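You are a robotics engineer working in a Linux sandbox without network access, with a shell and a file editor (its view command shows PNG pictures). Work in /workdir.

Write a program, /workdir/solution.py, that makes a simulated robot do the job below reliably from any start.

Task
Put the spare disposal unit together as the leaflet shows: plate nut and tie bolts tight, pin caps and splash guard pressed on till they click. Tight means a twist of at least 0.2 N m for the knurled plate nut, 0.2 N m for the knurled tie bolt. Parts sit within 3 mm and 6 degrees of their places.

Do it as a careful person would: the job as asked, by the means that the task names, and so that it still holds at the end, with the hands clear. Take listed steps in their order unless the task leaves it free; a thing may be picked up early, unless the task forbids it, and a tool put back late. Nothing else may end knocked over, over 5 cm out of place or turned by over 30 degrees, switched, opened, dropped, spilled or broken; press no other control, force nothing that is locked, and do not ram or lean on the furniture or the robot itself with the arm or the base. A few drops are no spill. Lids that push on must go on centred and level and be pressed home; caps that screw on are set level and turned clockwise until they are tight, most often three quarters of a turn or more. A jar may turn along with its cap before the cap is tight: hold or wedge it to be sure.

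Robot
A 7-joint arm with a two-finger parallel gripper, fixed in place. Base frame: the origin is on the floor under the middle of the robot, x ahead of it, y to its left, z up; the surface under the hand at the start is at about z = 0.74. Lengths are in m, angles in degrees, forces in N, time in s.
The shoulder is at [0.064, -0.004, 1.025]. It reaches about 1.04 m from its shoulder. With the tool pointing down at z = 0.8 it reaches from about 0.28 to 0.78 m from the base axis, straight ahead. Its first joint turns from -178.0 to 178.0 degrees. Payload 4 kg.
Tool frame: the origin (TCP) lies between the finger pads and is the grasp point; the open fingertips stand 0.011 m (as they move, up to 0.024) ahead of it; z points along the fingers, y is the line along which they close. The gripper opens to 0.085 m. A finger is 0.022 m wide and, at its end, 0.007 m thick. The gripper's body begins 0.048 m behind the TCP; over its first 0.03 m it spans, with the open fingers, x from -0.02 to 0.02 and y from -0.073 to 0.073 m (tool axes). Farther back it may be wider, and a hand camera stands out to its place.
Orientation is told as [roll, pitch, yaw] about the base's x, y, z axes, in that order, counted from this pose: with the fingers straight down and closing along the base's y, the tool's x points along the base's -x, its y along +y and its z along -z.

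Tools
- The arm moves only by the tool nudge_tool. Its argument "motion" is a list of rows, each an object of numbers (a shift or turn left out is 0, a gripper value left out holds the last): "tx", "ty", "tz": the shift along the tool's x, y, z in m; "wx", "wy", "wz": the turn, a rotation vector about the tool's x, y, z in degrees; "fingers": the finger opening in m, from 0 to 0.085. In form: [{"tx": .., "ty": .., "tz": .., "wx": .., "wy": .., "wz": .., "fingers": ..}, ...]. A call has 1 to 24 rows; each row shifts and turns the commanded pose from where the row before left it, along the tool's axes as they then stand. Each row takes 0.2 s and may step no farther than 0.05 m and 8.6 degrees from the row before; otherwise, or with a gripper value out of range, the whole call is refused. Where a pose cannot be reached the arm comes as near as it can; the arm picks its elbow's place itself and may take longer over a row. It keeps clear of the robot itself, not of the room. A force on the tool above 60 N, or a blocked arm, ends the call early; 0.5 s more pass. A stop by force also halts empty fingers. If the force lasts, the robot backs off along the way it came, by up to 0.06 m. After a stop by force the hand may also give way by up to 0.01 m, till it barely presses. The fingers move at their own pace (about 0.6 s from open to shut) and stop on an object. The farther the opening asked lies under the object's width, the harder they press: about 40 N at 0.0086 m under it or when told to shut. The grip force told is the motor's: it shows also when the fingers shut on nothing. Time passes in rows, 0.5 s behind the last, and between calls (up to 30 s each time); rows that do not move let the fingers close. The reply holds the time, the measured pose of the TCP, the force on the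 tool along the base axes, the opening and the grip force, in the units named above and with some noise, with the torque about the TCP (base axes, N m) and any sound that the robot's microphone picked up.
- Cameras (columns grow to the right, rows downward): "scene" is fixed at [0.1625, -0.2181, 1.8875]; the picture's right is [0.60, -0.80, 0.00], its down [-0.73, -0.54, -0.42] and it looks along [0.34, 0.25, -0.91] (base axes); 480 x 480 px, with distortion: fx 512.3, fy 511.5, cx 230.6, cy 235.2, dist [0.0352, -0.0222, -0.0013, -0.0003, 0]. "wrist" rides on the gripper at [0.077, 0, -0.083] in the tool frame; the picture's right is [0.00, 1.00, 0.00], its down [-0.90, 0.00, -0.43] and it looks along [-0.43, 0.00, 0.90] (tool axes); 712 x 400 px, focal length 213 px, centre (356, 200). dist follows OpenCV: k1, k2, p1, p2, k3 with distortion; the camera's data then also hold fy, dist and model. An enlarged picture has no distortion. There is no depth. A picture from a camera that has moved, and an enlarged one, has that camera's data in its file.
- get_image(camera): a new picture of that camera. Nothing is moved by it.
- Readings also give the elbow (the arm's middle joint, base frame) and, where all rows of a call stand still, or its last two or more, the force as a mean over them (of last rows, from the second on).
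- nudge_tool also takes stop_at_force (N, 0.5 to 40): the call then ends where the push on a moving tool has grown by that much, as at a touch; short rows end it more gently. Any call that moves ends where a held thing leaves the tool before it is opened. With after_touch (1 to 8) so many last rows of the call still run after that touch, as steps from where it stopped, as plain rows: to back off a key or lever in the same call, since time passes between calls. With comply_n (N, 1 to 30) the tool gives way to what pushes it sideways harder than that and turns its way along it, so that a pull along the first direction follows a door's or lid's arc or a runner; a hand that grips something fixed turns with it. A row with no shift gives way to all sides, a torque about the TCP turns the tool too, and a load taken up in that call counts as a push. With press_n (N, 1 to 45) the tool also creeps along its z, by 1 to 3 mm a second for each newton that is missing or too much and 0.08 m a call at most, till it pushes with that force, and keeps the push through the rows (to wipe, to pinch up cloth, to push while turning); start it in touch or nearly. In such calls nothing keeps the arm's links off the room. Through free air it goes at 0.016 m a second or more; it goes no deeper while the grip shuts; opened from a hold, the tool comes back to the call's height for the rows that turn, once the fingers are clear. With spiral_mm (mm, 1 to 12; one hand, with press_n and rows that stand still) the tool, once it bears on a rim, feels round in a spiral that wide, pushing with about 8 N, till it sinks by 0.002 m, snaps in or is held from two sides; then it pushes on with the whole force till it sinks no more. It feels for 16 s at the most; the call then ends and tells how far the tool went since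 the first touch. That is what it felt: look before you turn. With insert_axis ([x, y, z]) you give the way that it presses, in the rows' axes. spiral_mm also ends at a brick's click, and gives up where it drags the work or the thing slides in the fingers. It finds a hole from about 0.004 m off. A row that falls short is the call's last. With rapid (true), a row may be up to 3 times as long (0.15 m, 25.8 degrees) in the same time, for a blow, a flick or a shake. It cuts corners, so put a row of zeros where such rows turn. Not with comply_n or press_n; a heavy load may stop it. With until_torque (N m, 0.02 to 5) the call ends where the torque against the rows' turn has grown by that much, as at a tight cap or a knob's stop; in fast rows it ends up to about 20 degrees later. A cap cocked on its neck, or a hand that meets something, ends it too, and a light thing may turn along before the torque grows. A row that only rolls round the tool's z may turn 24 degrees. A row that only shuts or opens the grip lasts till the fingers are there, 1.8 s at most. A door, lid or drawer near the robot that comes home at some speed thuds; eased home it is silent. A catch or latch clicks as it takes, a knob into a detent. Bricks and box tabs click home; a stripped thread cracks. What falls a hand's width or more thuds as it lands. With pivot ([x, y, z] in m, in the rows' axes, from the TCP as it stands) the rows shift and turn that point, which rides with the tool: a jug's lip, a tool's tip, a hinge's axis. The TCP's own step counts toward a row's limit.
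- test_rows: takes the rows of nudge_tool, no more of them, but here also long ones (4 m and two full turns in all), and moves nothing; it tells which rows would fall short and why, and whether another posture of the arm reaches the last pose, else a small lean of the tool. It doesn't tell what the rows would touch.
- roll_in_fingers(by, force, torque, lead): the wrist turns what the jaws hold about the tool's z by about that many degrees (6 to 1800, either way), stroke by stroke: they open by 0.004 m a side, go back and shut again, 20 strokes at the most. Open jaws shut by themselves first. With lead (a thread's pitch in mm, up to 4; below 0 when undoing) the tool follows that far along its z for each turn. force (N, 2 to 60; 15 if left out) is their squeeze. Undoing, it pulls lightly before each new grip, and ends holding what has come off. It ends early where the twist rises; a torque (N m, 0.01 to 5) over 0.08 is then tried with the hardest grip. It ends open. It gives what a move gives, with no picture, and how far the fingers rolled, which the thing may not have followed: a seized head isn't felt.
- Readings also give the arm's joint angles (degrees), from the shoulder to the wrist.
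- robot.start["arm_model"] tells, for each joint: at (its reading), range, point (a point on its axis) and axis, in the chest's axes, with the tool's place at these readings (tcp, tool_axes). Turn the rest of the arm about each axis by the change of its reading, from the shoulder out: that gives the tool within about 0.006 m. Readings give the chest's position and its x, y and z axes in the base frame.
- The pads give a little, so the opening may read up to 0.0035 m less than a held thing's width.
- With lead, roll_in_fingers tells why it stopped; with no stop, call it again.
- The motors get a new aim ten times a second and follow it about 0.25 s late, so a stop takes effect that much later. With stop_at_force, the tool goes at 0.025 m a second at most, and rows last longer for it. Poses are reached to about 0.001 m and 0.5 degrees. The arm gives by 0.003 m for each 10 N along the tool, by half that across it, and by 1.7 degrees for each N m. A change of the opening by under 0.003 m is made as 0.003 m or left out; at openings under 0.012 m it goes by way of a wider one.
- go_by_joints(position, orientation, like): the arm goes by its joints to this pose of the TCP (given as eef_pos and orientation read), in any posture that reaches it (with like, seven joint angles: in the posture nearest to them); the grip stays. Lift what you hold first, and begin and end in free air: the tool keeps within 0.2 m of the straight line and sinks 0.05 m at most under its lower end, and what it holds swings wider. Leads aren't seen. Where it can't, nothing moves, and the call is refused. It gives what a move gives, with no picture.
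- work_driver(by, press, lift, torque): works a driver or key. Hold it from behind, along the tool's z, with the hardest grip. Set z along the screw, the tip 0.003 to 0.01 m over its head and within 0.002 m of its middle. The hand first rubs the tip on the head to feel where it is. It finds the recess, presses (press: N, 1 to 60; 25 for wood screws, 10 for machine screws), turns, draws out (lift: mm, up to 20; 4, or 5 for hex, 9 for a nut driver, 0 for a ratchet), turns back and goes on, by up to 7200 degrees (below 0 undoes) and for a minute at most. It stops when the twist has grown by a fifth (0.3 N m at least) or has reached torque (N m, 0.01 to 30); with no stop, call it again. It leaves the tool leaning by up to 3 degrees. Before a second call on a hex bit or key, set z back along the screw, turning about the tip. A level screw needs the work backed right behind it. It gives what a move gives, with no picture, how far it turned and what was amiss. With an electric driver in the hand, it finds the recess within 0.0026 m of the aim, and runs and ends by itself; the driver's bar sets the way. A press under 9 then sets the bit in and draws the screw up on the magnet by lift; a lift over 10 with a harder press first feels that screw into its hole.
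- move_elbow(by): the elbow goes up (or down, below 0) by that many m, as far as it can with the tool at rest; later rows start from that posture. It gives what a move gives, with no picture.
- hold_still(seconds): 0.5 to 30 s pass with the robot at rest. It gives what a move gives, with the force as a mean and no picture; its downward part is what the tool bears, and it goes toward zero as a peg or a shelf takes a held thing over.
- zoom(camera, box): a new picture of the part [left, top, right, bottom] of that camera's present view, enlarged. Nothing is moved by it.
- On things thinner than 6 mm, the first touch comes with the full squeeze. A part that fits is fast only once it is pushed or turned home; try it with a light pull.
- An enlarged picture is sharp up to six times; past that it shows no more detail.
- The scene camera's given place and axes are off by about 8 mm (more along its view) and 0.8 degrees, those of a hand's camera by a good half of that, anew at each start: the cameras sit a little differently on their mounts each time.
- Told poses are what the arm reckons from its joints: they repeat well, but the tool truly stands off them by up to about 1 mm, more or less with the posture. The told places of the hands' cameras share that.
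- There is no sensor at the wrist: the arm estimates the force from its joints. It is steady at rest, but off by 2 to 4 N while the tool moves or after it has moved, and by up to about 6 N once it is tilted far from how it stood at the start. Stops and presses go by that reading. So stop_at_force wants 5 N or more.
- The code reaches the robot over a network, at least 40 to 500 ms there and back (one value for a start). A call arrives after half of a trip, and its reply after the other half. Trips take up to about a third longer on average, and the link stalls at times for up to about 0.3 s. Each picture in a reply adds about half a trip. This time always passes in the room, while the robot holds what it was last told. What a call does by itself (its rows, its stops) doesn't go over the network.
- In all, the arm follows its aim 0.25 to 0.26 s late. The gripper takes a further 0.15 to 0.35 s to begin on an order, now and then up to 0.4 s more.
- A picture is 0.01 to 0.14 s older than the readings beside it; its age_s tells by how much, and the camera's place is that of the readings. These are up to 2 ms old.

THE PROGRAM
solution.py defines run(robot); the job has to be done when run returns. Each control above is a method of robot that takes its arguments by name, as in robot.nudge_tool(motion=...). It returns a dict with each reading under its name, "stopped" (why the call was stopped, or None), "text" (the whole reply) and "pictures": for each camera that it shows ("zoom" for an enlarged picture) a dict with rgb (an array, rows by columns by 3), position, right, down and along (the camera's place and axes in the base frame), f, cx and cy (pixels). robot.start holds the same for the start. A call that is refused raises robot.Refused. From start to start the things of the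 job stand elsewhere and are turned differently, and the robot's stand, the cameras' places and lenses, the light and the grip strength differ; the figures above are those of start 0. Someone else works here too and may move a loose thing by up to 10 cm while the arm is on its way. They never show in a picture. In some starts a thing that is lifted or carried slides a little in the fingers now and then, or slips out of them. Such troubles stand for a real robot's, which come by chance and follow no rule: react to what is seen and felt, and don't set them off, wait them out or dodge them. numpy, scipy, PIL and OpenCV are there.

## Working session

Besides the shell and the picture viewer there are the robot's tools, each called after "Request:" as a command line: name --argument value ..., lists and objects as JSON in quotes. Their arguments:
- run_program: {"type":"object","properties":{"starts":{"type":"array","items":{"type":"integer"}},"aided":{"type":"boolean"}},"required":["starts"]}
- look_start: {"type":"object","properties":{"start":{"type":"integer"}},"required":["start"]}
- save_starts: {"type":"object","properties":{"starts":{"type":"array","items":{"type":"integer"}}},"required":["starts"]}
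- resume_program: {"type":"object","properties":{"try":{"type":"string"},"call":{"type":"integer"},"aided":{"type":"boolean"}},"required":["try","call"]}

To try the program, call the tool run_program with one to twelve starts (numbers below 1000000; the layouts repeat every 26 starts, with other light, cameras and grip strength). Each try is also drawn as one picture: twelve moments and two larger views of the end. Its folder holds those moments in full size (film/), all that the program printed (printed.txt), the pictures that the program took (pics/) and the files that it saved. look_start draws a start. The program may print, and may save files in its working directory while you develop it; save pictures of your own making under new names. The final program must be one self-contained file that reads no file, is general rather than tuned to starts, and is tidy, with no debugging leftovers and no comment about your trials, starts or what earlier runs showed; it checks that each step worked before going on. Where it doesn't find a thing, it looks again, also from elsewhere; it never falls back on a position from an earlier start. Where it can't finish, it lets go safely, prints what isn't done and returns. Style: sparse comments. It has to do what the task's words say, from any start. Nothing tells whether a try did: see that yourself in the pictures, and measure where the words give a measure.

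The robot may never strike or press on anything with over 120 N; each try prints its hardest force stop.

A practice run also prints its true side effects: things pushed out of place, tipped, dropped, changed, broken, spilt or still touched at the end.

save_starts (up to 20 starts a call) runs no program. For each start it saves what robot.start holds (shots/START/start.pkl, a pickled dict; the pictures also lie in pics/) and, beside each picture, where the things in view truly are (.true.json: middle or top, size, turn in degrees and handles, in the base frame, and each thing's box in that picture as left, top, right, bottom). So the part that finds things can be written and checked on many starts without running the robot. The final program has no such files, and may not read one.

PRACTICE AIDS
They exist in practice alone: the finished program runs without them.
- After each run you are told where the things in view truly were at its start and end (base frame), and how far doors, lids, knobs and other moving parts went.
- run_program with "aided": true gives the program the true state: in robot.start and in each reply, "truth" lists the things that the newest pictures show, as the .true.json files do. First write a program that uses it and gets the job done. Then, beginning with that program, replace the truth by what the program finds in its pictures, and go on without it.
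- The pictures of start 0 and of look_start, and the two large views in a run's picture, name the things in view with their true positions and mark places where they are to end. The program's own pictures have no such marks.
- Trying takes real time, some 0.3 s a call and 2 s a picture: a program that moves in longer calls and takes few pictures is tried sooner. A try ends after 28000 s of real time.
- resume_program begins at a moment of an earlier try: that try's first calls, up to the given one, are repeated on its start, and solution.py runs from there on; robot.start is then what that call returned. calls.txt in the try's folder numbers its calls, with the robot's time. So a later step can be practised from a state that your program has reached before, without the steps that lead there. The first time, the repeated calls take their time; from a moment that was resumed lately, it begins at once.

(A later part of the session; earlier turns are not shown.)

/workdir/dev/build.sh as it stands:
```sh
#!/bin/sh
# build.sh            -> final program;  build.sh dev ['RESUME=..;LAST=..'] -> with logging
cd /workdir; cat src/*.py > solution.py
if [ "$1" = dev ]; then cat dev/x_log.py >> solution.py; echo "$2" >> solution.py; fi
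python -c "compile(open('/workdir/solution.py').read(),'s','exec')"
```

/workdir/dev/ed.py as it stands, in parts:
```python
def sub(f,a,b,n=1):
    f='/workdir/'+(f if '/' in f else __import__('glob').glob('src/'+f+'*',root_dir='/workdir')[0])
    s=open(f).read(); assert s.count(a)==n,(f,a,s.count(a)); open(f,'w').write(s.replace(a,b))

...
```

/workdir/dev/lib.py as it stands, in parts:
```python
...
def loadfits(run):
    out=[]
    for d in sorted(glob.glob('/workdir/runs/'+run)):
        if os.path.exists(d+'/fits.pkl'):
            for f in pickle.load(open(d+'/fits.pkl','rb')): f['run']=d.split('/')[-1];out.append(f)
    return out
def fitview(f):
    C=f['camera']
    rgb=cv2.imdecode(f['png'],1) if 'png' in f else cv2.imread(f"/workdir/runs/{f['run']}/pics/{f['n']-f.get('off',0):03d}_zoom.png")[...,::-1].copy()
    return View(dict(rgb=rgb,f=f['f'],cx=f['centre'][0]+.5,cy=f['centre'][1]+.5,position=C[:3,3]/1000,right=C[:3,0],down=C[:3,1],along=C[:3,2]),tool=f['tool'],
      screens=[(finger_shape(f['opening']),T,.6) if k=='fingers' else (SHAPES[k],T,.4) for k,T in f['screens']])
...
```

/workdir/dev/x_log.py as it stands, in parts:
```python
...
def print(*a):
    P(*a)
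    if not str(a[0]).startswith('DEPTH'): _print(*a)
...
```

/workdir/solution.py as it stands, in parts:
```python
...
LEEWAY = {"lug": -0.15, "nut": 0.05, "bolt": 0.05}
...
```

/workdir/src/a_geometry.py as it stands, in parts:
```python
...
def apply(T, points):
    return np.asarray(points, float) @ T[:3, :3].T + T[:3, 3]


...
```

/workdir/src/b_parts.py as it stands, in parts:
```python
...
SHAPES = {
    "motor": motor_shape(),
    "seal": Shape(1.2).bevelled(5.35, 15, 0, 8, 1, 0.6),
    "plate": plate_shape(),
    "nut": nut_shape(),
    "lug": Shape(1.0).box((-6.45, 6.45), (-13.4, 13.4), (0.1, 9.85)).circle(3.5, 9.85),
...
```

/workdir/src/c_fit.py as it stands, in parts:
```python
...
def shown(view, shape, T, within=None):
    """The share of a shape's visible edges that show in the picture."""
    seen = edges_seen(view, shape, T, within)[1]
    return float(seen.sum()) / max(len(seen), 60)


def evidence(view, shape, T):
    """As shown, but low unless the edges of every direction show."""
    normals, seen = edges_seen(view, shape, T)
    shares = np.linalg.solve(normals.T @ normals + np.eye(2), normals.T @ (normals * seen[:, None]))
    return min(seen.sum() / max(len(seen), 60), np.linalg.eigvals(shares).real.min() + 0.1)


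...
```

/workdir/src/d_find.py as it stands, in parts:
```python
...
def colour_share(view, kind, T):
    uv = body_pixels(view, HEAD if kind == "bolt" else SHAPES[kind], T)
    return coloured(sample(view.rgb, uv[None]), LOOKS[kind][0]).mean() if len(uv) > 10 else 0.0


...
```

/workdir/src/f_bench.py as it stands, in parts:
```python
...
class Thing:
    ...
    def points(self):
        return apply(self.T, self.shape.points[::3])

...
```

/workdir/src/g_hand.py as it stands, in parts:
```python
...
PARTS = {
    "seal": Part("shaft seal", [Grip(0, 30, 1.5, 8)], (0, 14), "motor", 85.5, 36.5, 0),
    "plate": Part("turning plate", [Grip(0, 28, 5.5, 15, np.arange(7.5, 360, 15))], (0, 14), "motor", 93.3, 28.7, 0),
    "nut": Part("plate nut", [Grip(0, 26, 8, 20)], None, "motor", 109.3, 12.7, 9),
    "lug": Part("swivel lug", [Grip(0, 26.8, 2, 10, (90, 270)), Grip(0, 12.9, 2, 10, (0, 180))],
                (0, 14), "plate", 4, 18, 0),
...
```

```bash
cd /workdir; cat src/h_job.py; cat dev/x_log.py; cat dev/x_over.py; cat dev/lib.py
```

```text
# ---------------------------------------------------------------- the job

TWIST, LEAST_TWIST = 0.35, 0.24
TRIES = 10


class Job(Handler):
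    def site(self, kind, place):
        part = PARTS[kind]
        return Site(self.the(part.base), (*place[:2], part.seat), part.entry, part.release)

    def occupant(self, kind, site):
        return next((t for t in self.all(kind) if t.on_unit and apart(t.T, seat_of(site)) < 25), None)

    def sits(self, thing, site, height=0.0):
        """Looks whether a part sits squarely, no more than that high over its seat."""
        self.inspect(thing, aligned(seat_of(site), thing), site.entry)
        seat = aligned(seat_of(site), thing)
        return thing.T[2, 3] - seat[2, 3] < height + 2.7 and gap(seat, thing.T)[1] < 4.5 and apart(seat, thing.T) < 3

    def put_on(self, thing, site):
        arm = self.arm
        if thing.kind == "bolt":
            ears = [Site(self.the("hopper"), (*hole[:2], -15), 69, site.entry + 9) for hole in HOLES]
            ear = min(ears, key=lambda e: apart(seat_of(e), seat_of(site)))
            self.fetch(thing, ear._replace(release=site.release))
            self.insert(ear)
            self.check_grasp()
        else:
            self.fetch(thing, site)
        self.insert(site)
        if thing.kind == "cap":
            start = arm.aim
            self.push(thing, raised(start, -22), 1.5, 28)
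            arm.move(raised(start, arm.tool[2, 3] - start[2, 3]), 6)
        thing.on_unit = True
        self.release()
        return thing

    def push(self, thing, goal, stride, force):
        clicks = self.arm.clicks
        self.arm.feel(self.arm.line(goal, stride), force)
        thing.fast = thing.kind in CLICKING and self.arm.clicks > clicks

    def press(self, thing, seat, force):
        """Pushes a part down with the fingertips, on its high side if it is a ring."""
        part, arm = PARTS[thing.kind], self.arm
        radius, opening = part.push
        top = part.grips[0].top + finger_tip(opening)
        rise = max(0, thing.T[2, 3] - seat[2, 3]) + 15
        poses = [seat @ pose(polar(radius, side, top), rotz(side + flip) @ DOWN)
                 for side in ((90,) if thing.kind == "lug" else range(0, 360, 15)) for flip in (-90, 90)]
        goal = self.easiest(poses, rise, opening, thing, lambda T: (T[:2, 3] - seat[:2, 3]) @ thing.T[:2, 2])
        self.travel(raised(goal, rise), opening)
        self.push(thing, raised(goal, -0.7 * force), 2, force)
        print("DEPTH press", thing.kind, (arm.tool[:3, 3] - goal[:3, 3]).round(2))
        # Fingers that the push has splayed spring back, which stops a move as a lost load would.
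        with contextlib.suppress(Trouble):
            arm.move(raised(goal, 8), 10)
        arm.move(raised(goal, rise), 10)
        self.lift(20)

    def installed(self, thing, site):
        if thing.fast:
            thing.T = aligned(seat_of(site), thing)
            return True
        return self.sits(thing, site, site.release if thing.kind in PITCH else 0) and thing.kind not in CLICKING

    def install(self, kind, place):
        part, site = PARTS[kind], self.site(kind, place)
        thing = self.occupant(kind, site) or self.put_on(self.loose(kind, seat_of(site)), site)
        forces = [32, 38, 40] if kind in CLICKING else [10, 15] if part.push else []
        while not self.installed(thing, site):
            if not forces or apart(thing.T, seat_of(site)) > 4:
                thing.on_unit = False
                raise Trouble("it does not sit in its place")
            self.press(thing, aligned(seat_of(site), thing), forces.pop(0))

    def screw_down(self, pitch):
        """Turns what is between the fingers till it is tight, and tells the twist that it reached."""
        arm, twists = self.arm, [0.0]
        for _ in range(7):
            stopped = arm.call("roll_in_fingers", by=1800, torque=TWIST, lead=pitch)["stopped"]
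            arm.aim = arm.tool
            if stopped and "torque asked for" in stopped:
                return TWIST
            if stopped:
                twists.append(max(map(float, re.findall(r"([\d.]+) N m", stopped)), default=0.0))
            if len(twists) > 2:
                break
        return max(twists)

    def tighten(self, kind, place):
        arm, grip, site = self.arm, PARTS[kind].grips[0], self.site(kind, place)
        if not self.occupant(kind, site):
            self.install(kind, place)
        thing, seat = self.occupant(kind, site), seat_of(site)
        thing.T = raised(seat, thing.T[2, 3] - seat[2, 3])
        goal = self.easiest(takes(thing, grip, [0]), 18, grip.width + 12, thing, lambda T: abs(arm.joints(T)[6]) / 100)
        self.travel(raised(goal, 18), grip.width + 10)
        arm.lower(goal, 5)
        tight = self.screw_down(PITCH[kind]) >= LEAST_TWIST
        thing.fast = thing.fast or tight
        arm.grip(grip.width + 12)
        self.lift(35)
        if not self.sits(thing, site) or not tight:
            # Where the thread has not taken, the part is put in anew.
            thing.on_unit = thing.fast or thing.T[2, 3] - seat[2, 3] < site.release - 1
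            raise Trouble("it did not come tight")

    def carry_out(self, action, kind, place):
        for attempt in range(TRIES):
            try:
                if attempt:
                    self.recover()
                return action(self, kind, place)
            except Trouble as trouble:
                self.mishaps.append(self.arm.tool)
                if attempt == TRIES - 1 or isinstance(trouble, Hopeless):
                    raise

    def withdraw(self):
        for _ in range(2):
            with contextlib.suppress(Trouble):
                if self.held:
                    self.recover()
        with contextlib.suppress(Trouble):
            if self.held:
                self.arm.lower(raised(self.arm.aim, TABLE - self.arm.aim[2, 3]), 5)
                self.release()
            self.lift(max(0, TABLE + 330 - self.arm.aim[2, 3]))


AXIS = [np.zeros(3)]
PINS = [polar(PIN_RADIUS, side) for side in (0, 180)]
HOLES = [polar(EAR_RADIUS, ear) for ear in EARS]
LEAFLET = [
    (Job.install, "seal", AXIS), (Job.install, "plate", AXIS), (Job.install, "nut", AXIS), (Job.tighten, "nut", AXIS),
    (Job.install, "lug", PINS), (Job.install, "cap", PINS), (Job.install, "ring", AXIS),
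    (Job.install, "gasket", AXIS), (Job.install, "hopper", AXIS), (Job.install, "bolt", HOLES),
    (Job.tighten, "bolt", HOLES + HOLES[:2]), (Job.install, "mount", AXIS), (Job.install, "guard", AXIS),
]
STEPS = [(action, kind, place) for action, kind, places in LEAFLET for place in places]


def run(robot):
    job, left = Job(robot), list(STEPS)
    try:
        job.survey()
        while left:
            job.carry_out(*left[0])
            left.pop(0)
        print("The disposal unit is put together.")
    except Trouble as trouble:
        undone = dict.fromkeys("%s the %s" % (action.__name__, PARTS[kind].name) for action, kind, _ in left)
        print("Stopped, as %s. Not done: %s." % (trouble, ", ".join(undone)))
    job.withdraw()


# ================= development logging (not part of the final program)
import pickle,time,sys,traceback,os
np.set_printoptions(precision=2,suppress=True,linewidth=200)
_out=open('out.txt','w');_n=[0];_truth=[[]];_t0=time.time()
_print=print
def P(*a): _print(*a,file=_out,flush=True)
def print(*a):
    P(*a)
    if not str(a[0]).startswith('DEPTH'): _print(*a)
def fmt(T): return f"{np.round(T[:3,3],2)} tilt {tilt_of(T):.1f} yaw {bearing(T[:,0]):.1f}"
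class Spy:
    def __init__(s,r): s.r=r;s.start=r.start;s.Refused=r.Refused
    def __getattr__(s,name):
        def f(**a):
            try: r=getattr(s.r,name)(**a)
            except s.r.Refused as e: P('   REFUSED',name,e);raise
            _n[0]+=1
            if r.get('truth'): _truth[0]=r['truth']
            if name not in('zoom','get_image'):
                m=a.pop('motion',None);a=a if name!='go_by_joints' else {}
                o=(f"{len(m)} rows"+(f" f={m[0]['fingers']*1000:.1f}" if 'fingers' in m[0] else '') if m else name)
                extra=[l for l in r['text'].split('\n') if l.split(':')[0] not in('clock','eef_pos','orientation','force','torque','grip_width','gripper_force','joint angles','elbow','chest position','chest axes','mean force','truth',"joints allow a turn about the tool's z of") and l.strip()]
                P(f"   #{_n[0]} t={r['clock']:.0f} {o} {a or ''} -> {np.round(1000*np.array(r['eef_pos']),1)} F{r['force']} w={r['grip_width']*1000:.1f}/{r['gripper_force']:.0f} j3={r['joint angles'][2]:.0f} j7={r['joint angles'][6]:.0f}",'| '.join(extra).replace(": the force on the tool changed by as much as was asked; the commanded pose now lies on the row's line, as far along as the tool got",' (force)')[:400],'STOP' if r['stopped'] else '',r.get('heard') or '')
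            return r
        return f
def _draw(v,sh,T):
    im=v.rgb.copy();Pn,uv,n=v.outline(sh,T)
    if len(Pn):
        d,w=v.match(uv,n,3)
        for p,ok in zip(uv,(abs(d)<1.5)&(w>.4)):
            cv2.circle(im,tuple(int(x) for x in np.round(p*8)),8,(0,255,0) if ok else (255,0,255),-1,cv2.LINE_AA,3)
    return im
def _err(kind,shape,R):
    if kind not in PARTS: return ''
    Q=apply(R,shape.points);m=apply(R,(shape.points.min(0)+shape.points.max(0))/2)
    E=[m-1000*np.array(t['centre']) for t in _truth[0] if PARTS[kind].name in t['name']]
    return f"err={np.round(min(E,key=np.linalg.norm),1)}" if E else ''
_fit=fit;_fits=[]
def fit(views,shape,T,*a,**k):
    R=_fit(views,shape,T,*a,**k)
    st=[f.name for f in traceback.extract_stack()]
    if 'take_stock' not in st and 'calibrate' not in st and 'detect' not in st and 'true_up' not in st and ('recognise' not in st or st[-2]=='_recog'):
        kind=next((k for k,s in SHAPES.items() if s is shape),'?');v=views[-1]
        who=[s for s in st if s not in('fit','settle','wrapped','<listcomp>','<genexpr>','<lambda>')][-1]
        ag=shown(v,shape,R)
        A=v.tool[:3,:3]
        P(f" fit#{_n[0]} {who} {kind} {fmt(R)} d={R[:3,3]-T[:3,3]} tool d={(R[:3,3]-T[:3,3])@A} r={rotvec(R[:3,:3]@T[:3,:3].T)@A} ag={ag:.2f} n={len(v.outline(shape,R)[0])}",_err(kind,shape,R))
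        im=_draw(v,shape,R);cv2.putText(im,f"{_n[0]} {who} {kind} {ag:.2f}",(5,20),0,.7,(255,255,0),2)
        cv2.imwrite(f"f{_n[0]:03d}_{kind}{'b'*bool(_fits and _fits[-1]['n']==_n[0])}.jpg",im[...,::-1])
        if _fits and _fits[-1]['n']==_n[0]: return R
        _fits.append(dict(png=cv2.imencode('.png',v.rgb)[1],n=_n[0],who=who,kind=kind,T0=T,T=R,camera=v.camera,tool=v.tool,f=v.f,centre=v.centre,screens=[(next((k for k,s in SHAPES.items() if s is x[0]),'fingers'),x[1]) for x in v.screens],opening=_job[0].arm.opening,truth=_truth[0]))
    return R
_job=[None]
_rec=Bench.recognise;_la=Bench.look_at;_lastview=[0]
def _look_at(self,*a,**k): _lastview[0]=_la(self,*a,**k);return _lastview[0]
def confirm(self,thing):
    _job[0]=self;r=_rec(self,thing);fit([_lastview[0]],thing.shape,thing.T,[0]*6,(2,));P(f'   sure {r:.2f}');return r
Bench.look_at=_look_at;Bench.recognise=confirm
def _wrap(cls,name,after=None):
    if not hasattr(cls,name): return
    f=getattr(cls,name)
    def wrapped(self,*a,**k):
        _job[0]=self;t=time.time()
        if not after: P(f"== {name}",*[getattr(x,'kind',x) for x in a if isinstance(x,(str,Thing,int,float))],f'(call {_n[0]}, real {time.time()-_t0:.0f})')
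        try: r=f(self,*a,**k)
        except Trouble as e: P(' TROUBLE in',name,e);raise
        if after: after(self,r,time.time()-t,*a)
        return r
    wrapped.__name__=name;setattr(cls,name,wrapped)
def _plan(self,r,t,thing,*a):
    if thing not in self.things: return
    if r is None: return P(f' plan {thing.kind} None {t:.1f}s')
    a,b=thing.T@inv(r.grasp),r.seat@inv(r.grasp)
    P(f' plan {thing.kind} {fmt(thing.T)} pick lean {180-tilt_of(a):.0f} q={self.arm.joints(a).round()} place lean {180-tilt_of(b):.0f} q={np.round(self.arm.joints(b) if self.arm.joints(b) is not None else 0)} {t:.1f}s')
def _stock(self,r,t,*a):
    new=[x for x in self.things if not hasattr(x,'told')]
    for x in new: x.told=1
    P(f' stock {t:.1f}s',*[f"{x.kind}{np.round(x.middle).astype(int)}" for x in new],'missing',self.missing())
_wrap(Job,'plan',_plan);_wrap(Bench,'take_stock',_stock)
_wrap(Bench,'calibrate',lambda s,r,t,*a:P(' calib',s.camera.correction[:3,3],rotvec(s.camera.correction[:3,:3]),fmt(s.the('motor').T)))
for _m in('install','tighten','search','set_down','regrasp','draw_out','press','recover'): _wrap(Job,_m)
STEPS[:]=[(getattr(Job,a.__name__),k,p) for a,k,p in STEPS]
_inst=Job.carry_out;_step=[0]
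def _lag(name):
    f=getattr(Arm,name)
    def g(self,goal,*a,**k):
        r=f(self,goal,*a,**k)
        if traceback.extract_stack()[-2].name=='insert': P('    lag',name,self.tool[:3,3]-goal[:3,3],rotvec(self.tool[:3,:3]@goal[:3,:3].T))
        return r
    setattr(Arm,name,g)
_lag('move');_lag('lower')
def _state(job): return dict(things=[dict(t.__dict__,shape=None) for t in job.things],X=job.camera.correction,off=job.camera.offsets,aim=job.arm.aim,step=_step[0],n=_n[0],rest={k:v for k,v in job.__dict__.items() if k not in('arm','camera','scene','things','held','target')})
def _install(self,*a,**k):
    pickle.dump(_state(self),open(f'state{_n[0]}.pkl','wb'))
    if _step[0]>=LAST: raise SystemExit
    r=_inst(self,*a,**k);_step[0]+=1
    P(' truth',[(np.round(1000*np.array(t['centre'])).tolist(),t.get('turn_deg',t.get('yaw'))) for t in _truth[0] if PARTS[a[1]].name in t['name']])
    return r
Job.carry_out=_install
RESUME=None;LAST=99
_run=run
def run(robot):
    spy=Spy(robot)
    if RESUME:
        d=os.path.dirname(RESUME);S=pickle.load(open(RESUME,'rb'));now=robot.start
        spy.start=dict(pickle.load(open(d+'/start.pkl','rb')));_n[0]=S['n'];_step[0]=S['step']
        def survey(job):
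            job.arm.call('hold_still',seconds=0.5);job.arm.aim=S['aim'];job.__dict__.update(S['rest']);job.camera.correction=S['X'];job.camera.offsets=S['off']
            for t in S['things']:
                x=Thing(t['kind'],t['T']);x.__dict__.update(t,shape=x.shape);job.things.append(x)
        Job.survey=survey;del STEPS[:S['step']]
    pickle.dump(dict(spy.start),open('start.pkl','wb'))
    try: _run(spy)
    except SystemExit: pass
    except Exception: P(traceback.format_exc());_print(traceback.format_exc()[-100:])
    pickle.dump(_fits,open('fits.pkl','wb'))
    P('END real',time.time()-_t0,'cpu',time.process_time())

STEPS[:]=[s for s in STEPS if s[0].__name__!='tighten']
_carry=Job.carry;_todo={}
SETS=[dict(seal='o',lug='o',ring='o',bolt='o',cap='f'),dict(plate='o',cap='o',gasket='o',mount='o',nut='f'),dict(nut='o',hopper='o',guard='o',mount='o',lug='f')]
def _dropping(self,site,end):
    arm,kind=self.arm,self.held.kind
    if 'rng' not in _todo:
        _todo['rng']=np.random.default_rng(int(abs(self.camera.correction[0,3])*1e5));_todo.update(SETS[_todo['rng'].integers(len(SETS))])
    rng=_todo['rng'];how=_todo.pop(kind,None) if site.base.on_unit else None
    if not how: return _carry(self,site,end)
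    self.target=site
    if how=='o':
        self.bring_near(site.base)
        goal=raised(end,max(site.entry-site.release+12,self.over_unit(end)))@inv(self.grasp);off=polar(max(0,rng.uniform(-10,55)),rng.uniform(0,360),rng.uniform(0,25))
        goal=shifted(goal,off)@pose(R=rot([0,rng.uniform(-8,8),0]))
        self.travel(self.within_reach(raised(goal,6)))
    else:
        off=0;self.set_down(self.rests(self.held,0)[:0]+[raised(T,12) for T in self.rests(self.held,65)]);P('DROP flip',kind);_print('flip',kind);self.forget(self.all(kind)[[t.toppled for t in self.all(kind)].index(True)]);raise Trouble('flipped')
    arm.grip(self.width+6);arm.grip(max(0,self.width-9));P('DROP',kind,off);_print('drop',kind)
    raise Trouble('dropped')
Job.carry=_dropping
import glob,json,sys,pickle,os
for _f in sorted(glob.glob('/workdir/src/*.py')): exec(compile(open(_f).read(),_f,'exec'))
np.set_printoptions(precision=2,suppress=True,linewidth=170)
def loadpic(f):
    p=json.load(open(f[:-4]+'.json'));p['rgb']=cv2.imread(f)[...,::-1].copy();return p
def draw(v,items,scale=1):
    im=cv2.resize(v.rgb,None,fx=scale,fy=scale,interpolation=cv2.INTER_CUBIC)
    for sh,T in items:
        P,uv,n=v.outline(sh,T)
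        if not len(P): continue
        d,w=v.match(uv,n,3)
        for p,ok in zip(uv,(abs(d)<1.5)&(w>.4)):
            cv2.circle(im,tuple(int(x) for x in np.round(((p+.5)*scale-.5)*8)),9,(0,255,0) if ok else (255,0,255),-1,cv2.LINE_AA,3)
    return im
def sheet(ims,cols,out='/tmp/a.png',scale=1):
    h=max(i.shape[0] for i in ims);w=max(i.shape[1] for i in ims)
    M=np.zeros((h*((len(ims)+cols-1)//cols),w*cols,3),np.uint8)
    for k,i in enumerate(ims): M[k//cols*h:k//cols*h+i.shape[0],k%cols*w:k%cols*w+i.shape[1]]=i
    if scale!=1: M=cv2.resize(M,None,fx=scale,fy=scale,interpolation=cv2.INTER_AREA)
    cv2.imwrite(out,M[...,::-1])
def loadfits(run):
    out=[]
    for d in sorted(glob.glob('/workdir/runs/'+run)):
        if os.path.exists(d+'/fits.pkl'):
            for f in pickle.load(open(d+'/fits.pkl','rb')): f['run']=d.split('/')[-1];out.append(f)
    return out
def fitview(f):
    C=f['camera']
    rgb=cv2.imdecode(f['png'],1) if 'png' in f else cv2.imread(f"/workdir/runs/{f['run']}/pics/{f['n']-f.get('off',0):03d}_zoom.png")[...,::-1].copy()
    return View(dict(rgb=rgb,f=f['f'],cx=f['centre'][0]+.5,cy=f['centre'][1]+.5,position=C[:3,3]/1000,right=C[:3,0],down=C[:3,1],along=C[:3,2]),tool=f['tool'],
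      screens=[(finger_shape(f['opening']),T,.6) if k=='fingers' else (SHAPES[k],T,.4) for k,T in f['screens']])
class FakeRobot:
    class Refused(Exception): pass
    def __init__(s,run): s.start=pickle.load(open(f'/workdir/runs/{run}/start.pkl','rb'))
def loadjob(run,k=None):
    fs=sorted(glob.glob(f'/workdir/runs/{run}/state*.pkl'),key=lambda f:int(f.split('state')[-1][:-4]))
    S=pickle.load(open(fs[-1] if k is None else fs[k] if k<25 else f'/workdir/runs/{run}/state{k}.pkl','rb'));job=Job(FakeRobot(run))
    job.arm.aim=S['aim'];job.__dict__.update(S['rest']);job.camera.correction=S['X'];job.camera.offsets=S['off']
    for t in S['things']:
        x=Thing(t['kind'],t['T']);x.__dict__.update(t,shape=x.shape);job.things.append(x)
    return job
def loaddrops(pat='017*'):
    out=[]
    for f in sorted(glob.glob(f'/workdir/runs/{pat}/drops.pkl')):
        for e in pickle.load(open(f,'rb')): e['run']=f.split('/')[-2][9:];e['c']=1000*np.array(e['truth']['centre']);out.append(e)
    return out
def dropview(p):
    v=fitview(dict(p,screens=[('fingers',p['tool'])]+p['screens']));return v
```

```bash
cd /workdir/dev; cat ov.sh sh.sh sheet.py ed.py; cat > t_insp.py <<'E'
from lib import *
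import collections
D=collections.defaultdict(list)
for pat in sys.argv[1:]:
  for f in loadfits(pat):
    if f['who']!='inspect': continue
    v=fitview(f);k=f['kind'];T=f['T']
    m=apply(T,(SHAPES[k].points.min(0)+SHAPES[k].points.max(0))/2)
    E=[np.linalg.norm(m-1000*np.array(t['centre'])) for t in f['truth'] if PARTS[k].name in t['name']]
    e=min(E) if E else 99
    D[k].append((e,shown(v,SHAPES[k],T),evidence(v,SHAPES[k],T),colour_share(v,k,T),f['run'][:3]+f['run'][9:],f['n']))
for k,L in D.items():
    g=np.array([x[1:4] for x in L if x[0]<3]);print(k,len(g),'min',g.min(0),'p5',np.percentile(g,5,axis=0),'med',np.median(g,0))
    for x in L:
        if x[0]>=3: print('   bad',np.round(x[:4],2),x[4:])
E
PYTHONPATH=.:$PYTHONPATH python t_insp.py '020*' '021*' '022*'
```

```text
#!/bin/sh
# ov.sh RUNPREFIX : troubles of each run
for d in /workdir/runs/$1*; do echo ">> $(basename $d)"; awk '/^== (install|tighten)/{k=$2" "$3} /^   #/{n=$1} /TROUBLE/{if(n!=m){sub(/ TROUBLE in [a-z_]+ /,"");sub(/a move fell short .stopped in row [0-9]+: /,"");print n,k,":",substr($0,1,50)};m=n} /^== (press|regrasp)/{print n,$2,$3} /^END|^The disposal|^Stopped/{print substr($0,1,60)}' $d/out.txt | uniq -f1 | head -${2:-14}; done
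#!/bin/sh
# sh.sh run from to : compact log between call numbers
python - "$@" <<'P'
import sys,re
a=sys.argv[1:];n=0;print('>>',a[0])
for l in open(f'/workdir/runs/{a[0]}/out.txt'):
    m=re.match(r' +(?:fit)?#(\d+)',l);n=int(m[1]) if m else n
    if int(a[1])<=n<=int(a[2]) and not l.startswith('    lag') and (len(a)<4 or re.search(a[3],l)):
        l=re.sub(r" d=.*? ag=",' ag=',l);l=re.sub(r"\{'stop_at_force': (\d+)\}",r'sf\1',l);l=re.sub(r" t=\d+| n=\d+| j3=\S+ j7=\S+|\{.*?\}| rows|_by_joints|_in_fingers| ->",'',l)
        print(re.sub(r' +',' ',l.strip()).replace('[ ','[')[:170])
P
from lib import *
ims=[];scale=float(os.environ.get('S',.7))
for a in sys.argv[1:]:
    if '_' in a: r=a;continue
    fs=sorted(glob.glob(f'/workdir/runs/{r}/f{int(a):03d}_*.jpg')) or glob.glob(f'/workdir/runs/{r}/pics/{int(a):03d}_*.png')
    ims.append(cv2.imread(fs[0])[...,::-1])
sheet(ims,3,scale=scale)
def sub(f,a,b,n=1):
    f='/workdir/'+(f if '/' in f else __import__('glob').glob('src/'+f+'*',root_dir='/workdir')[0])
    s=open(f).read(); assert s.count(a)==n,(f,a,s.count(a)); open(f,'w').write(s.replace(a,b))

def cut(f,a,b,new):
    import glob
    f=glob.glob('/workdir/src/'+f+'*')[0];s=open(f).read();i=s.index(a);j=s.index(b,i) if b else len(s);old=s[i:j]
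    open(f,'w').write(s[:i]+new+s[j:]);return old
seal 33 min [0.8  0.8  0.86] p5 [0.83 0.83 0.87] med [0.9  0.9  0.95]
   bad [50.19  0.14  0.14  0.  ] ('02254', 76)
   bad [45.17  0.17  0.17  0.  ] ('02259', 52)
   bad [26.77  0.1   0.1   0.02] ('02262', 52)
   bad [13.01  0.19  0.19  0.41] ('02262', 153)
   bad [27.68  0.09  0.09  0.  ] ('02263', 52)
plate 31 min [0.84 0.84 0.54] p5 [0.86 0.86 0.56] med [0.9  0.9  0.94]
   bad [22.12  0.16  0.16  0.89] ('02253', 86)
   bad [12.39  0.22  0.22  0.6 ] ('02265', 75)
   bad [52.15  0.12  0.12  0.94] ('02270', 74)
nut 52 min [0.64 0.64 0.78] p5 [0.68 0.68 0.88] med [0.75 0.75 0.96]
   bad [46.47  0.36  0.34  0.  ] ('02252', 93)
   bad [48.8   0.37  0.37  0.  ] ('02252', 94)
   bad [42.31  0.25  0.25  0.  ] ('02256', 94)
   bad [39.05  0.38  0.38  0.02] ('02257', 93)
   bad [39.01  0.39  0.39  0.01] ('02257', 94)
   bad [28.8   0.34  0.34  0.  ] ('02266', 93)
   bad [31.14  0.24  0.24  0.  ] ('02268', 127)
lug 59 min [0.69 0.69 0.09] p5 [0.74 0.74 0.16] med [0.98 0.98 0.69]
   bad [12.76  0.13  0.13  0.92] ('02263', 136)
cap 2 min [0.85 0.85 1.  ] p5 [0.85 0.85 1.  ] med [0.87 0.87 1.  ]
   bad [38.45  0.13  0.13  0.  ] ('02265', 304)
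ring 26 min [0.7  0.7  0.25] p5 [0.71 0.71 0.33] med [0.83 0.83 0.5 ]
   bad [9.53 0.41 0.4  0.44] ('02263', 286)
   bad [11.37  0.42  0.42  0.38] ('02263', 287)
   bad [8.02 0.39 0.39 0.32] ('02263', 295)
gasket 25 min [0.67 0.64 0.38] p5 [0.7  0.68 0.39] med [0.78 0.77 0.54]
   bad [8.08 0.78 0.66 0.71] ('02257', 291)
   bad [8.05 0.77 0.64 0.71] ('02257', 292)
hopper 6 min [0.79 0.79 0.73] p5 [0.8  0.8  0.75] med [0.86 0.86 0.96]
   bad [24.87  0.74  0.74  0.99] ('0201', 400)
   bad [26.94  0.83  0.83  0.98] ('02010', 261)
   bad [25.13  0.81  0.81  0.99] ('02013', 259)
   bad [26.41  0.83  0.83  0.97] ('0203', 280)
   bad [25.36  0.88  0.88  0.75] ('02044', 253)
   bad [26.22  0.81  0.81  1.  ] ('0205', 254)
   bad [26.48  0.88  0.88  0.98] ('0206', 345)
   bad [26.07  0.8   0.8   0.98] ('0207', 259)
   bad [25.77  0.83  0.83  0.94] ('0208', 272)
   bad [26.1   0.84  0.84  0.98] ('02115', 279)
   bad [26.16  0.86  0.86  0.88] ('02116', 336)
   bad [25.83  0.87  0.87  0.97] ('02117', 292)
   bad [25.79  0.81  0.81  0.89] ('02126', 270)
   bad [25.93  0.8   0.8   0.97] ('02129', 275)
   bad [25.96  0.82  0.82  0.96] ('02132', 269)
   bad [26.01  0.86  0.86  0.95] ('02134', 278)
   bad [26.43  0.87  0.87  1.  ] ('02164', 276)
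   bad [183.79   0.23   0.23   0.29] ('02256', 319)
   bad [12.49  0.18  0.18  0.56] ('02257', 308)
   bad [26.54  0.85  0.85  0.97] ('02257', 447)
   bad [205.89   0.22   0.22   0.14] ('02268', 324)
bolt 171 min [0.4  0.4  0.68] p5 [0.49 0.47 0.81] med [0.65 0.62 0.94]
   bad [34.78  0.38  0.32  0.  ] ('0208', 393)
mount 21 min [0.55 0.53 0.38] p5 [0.61 0.6  0.41] med [0.74 0.74 0.51]
   bad [7.28 0.34 0.34 0.82] ('02126', 460)
   bad [39.28  0.23  0.23  0.79] ('02257', 596)
guard 18 min [0.39 0.39 0.97] p5 [0.56 0.56 0.98] med [0.7 0.7 1. ]
```

```bash
cd /workdir/dev; python - <<'E'
from ed import sub
sub('g_','''        if score + LEEWAY.get(thing.kind, 0) < 0.4 and not thing.fast:''','''        if score < (0.35 if colour_share(view, thing.kind, thing.T) > 0.3 else 0.55) and not thing.fast:''')
E
./build.sh dev; cp -r ../src ../keep/src_023; tail -3 ../solution.py
```

```text
    pickle.dump(_fits,open('fits.pkl','wb'))
    P('END real',time.time()-_t0,'cpu',time.process_time())
```

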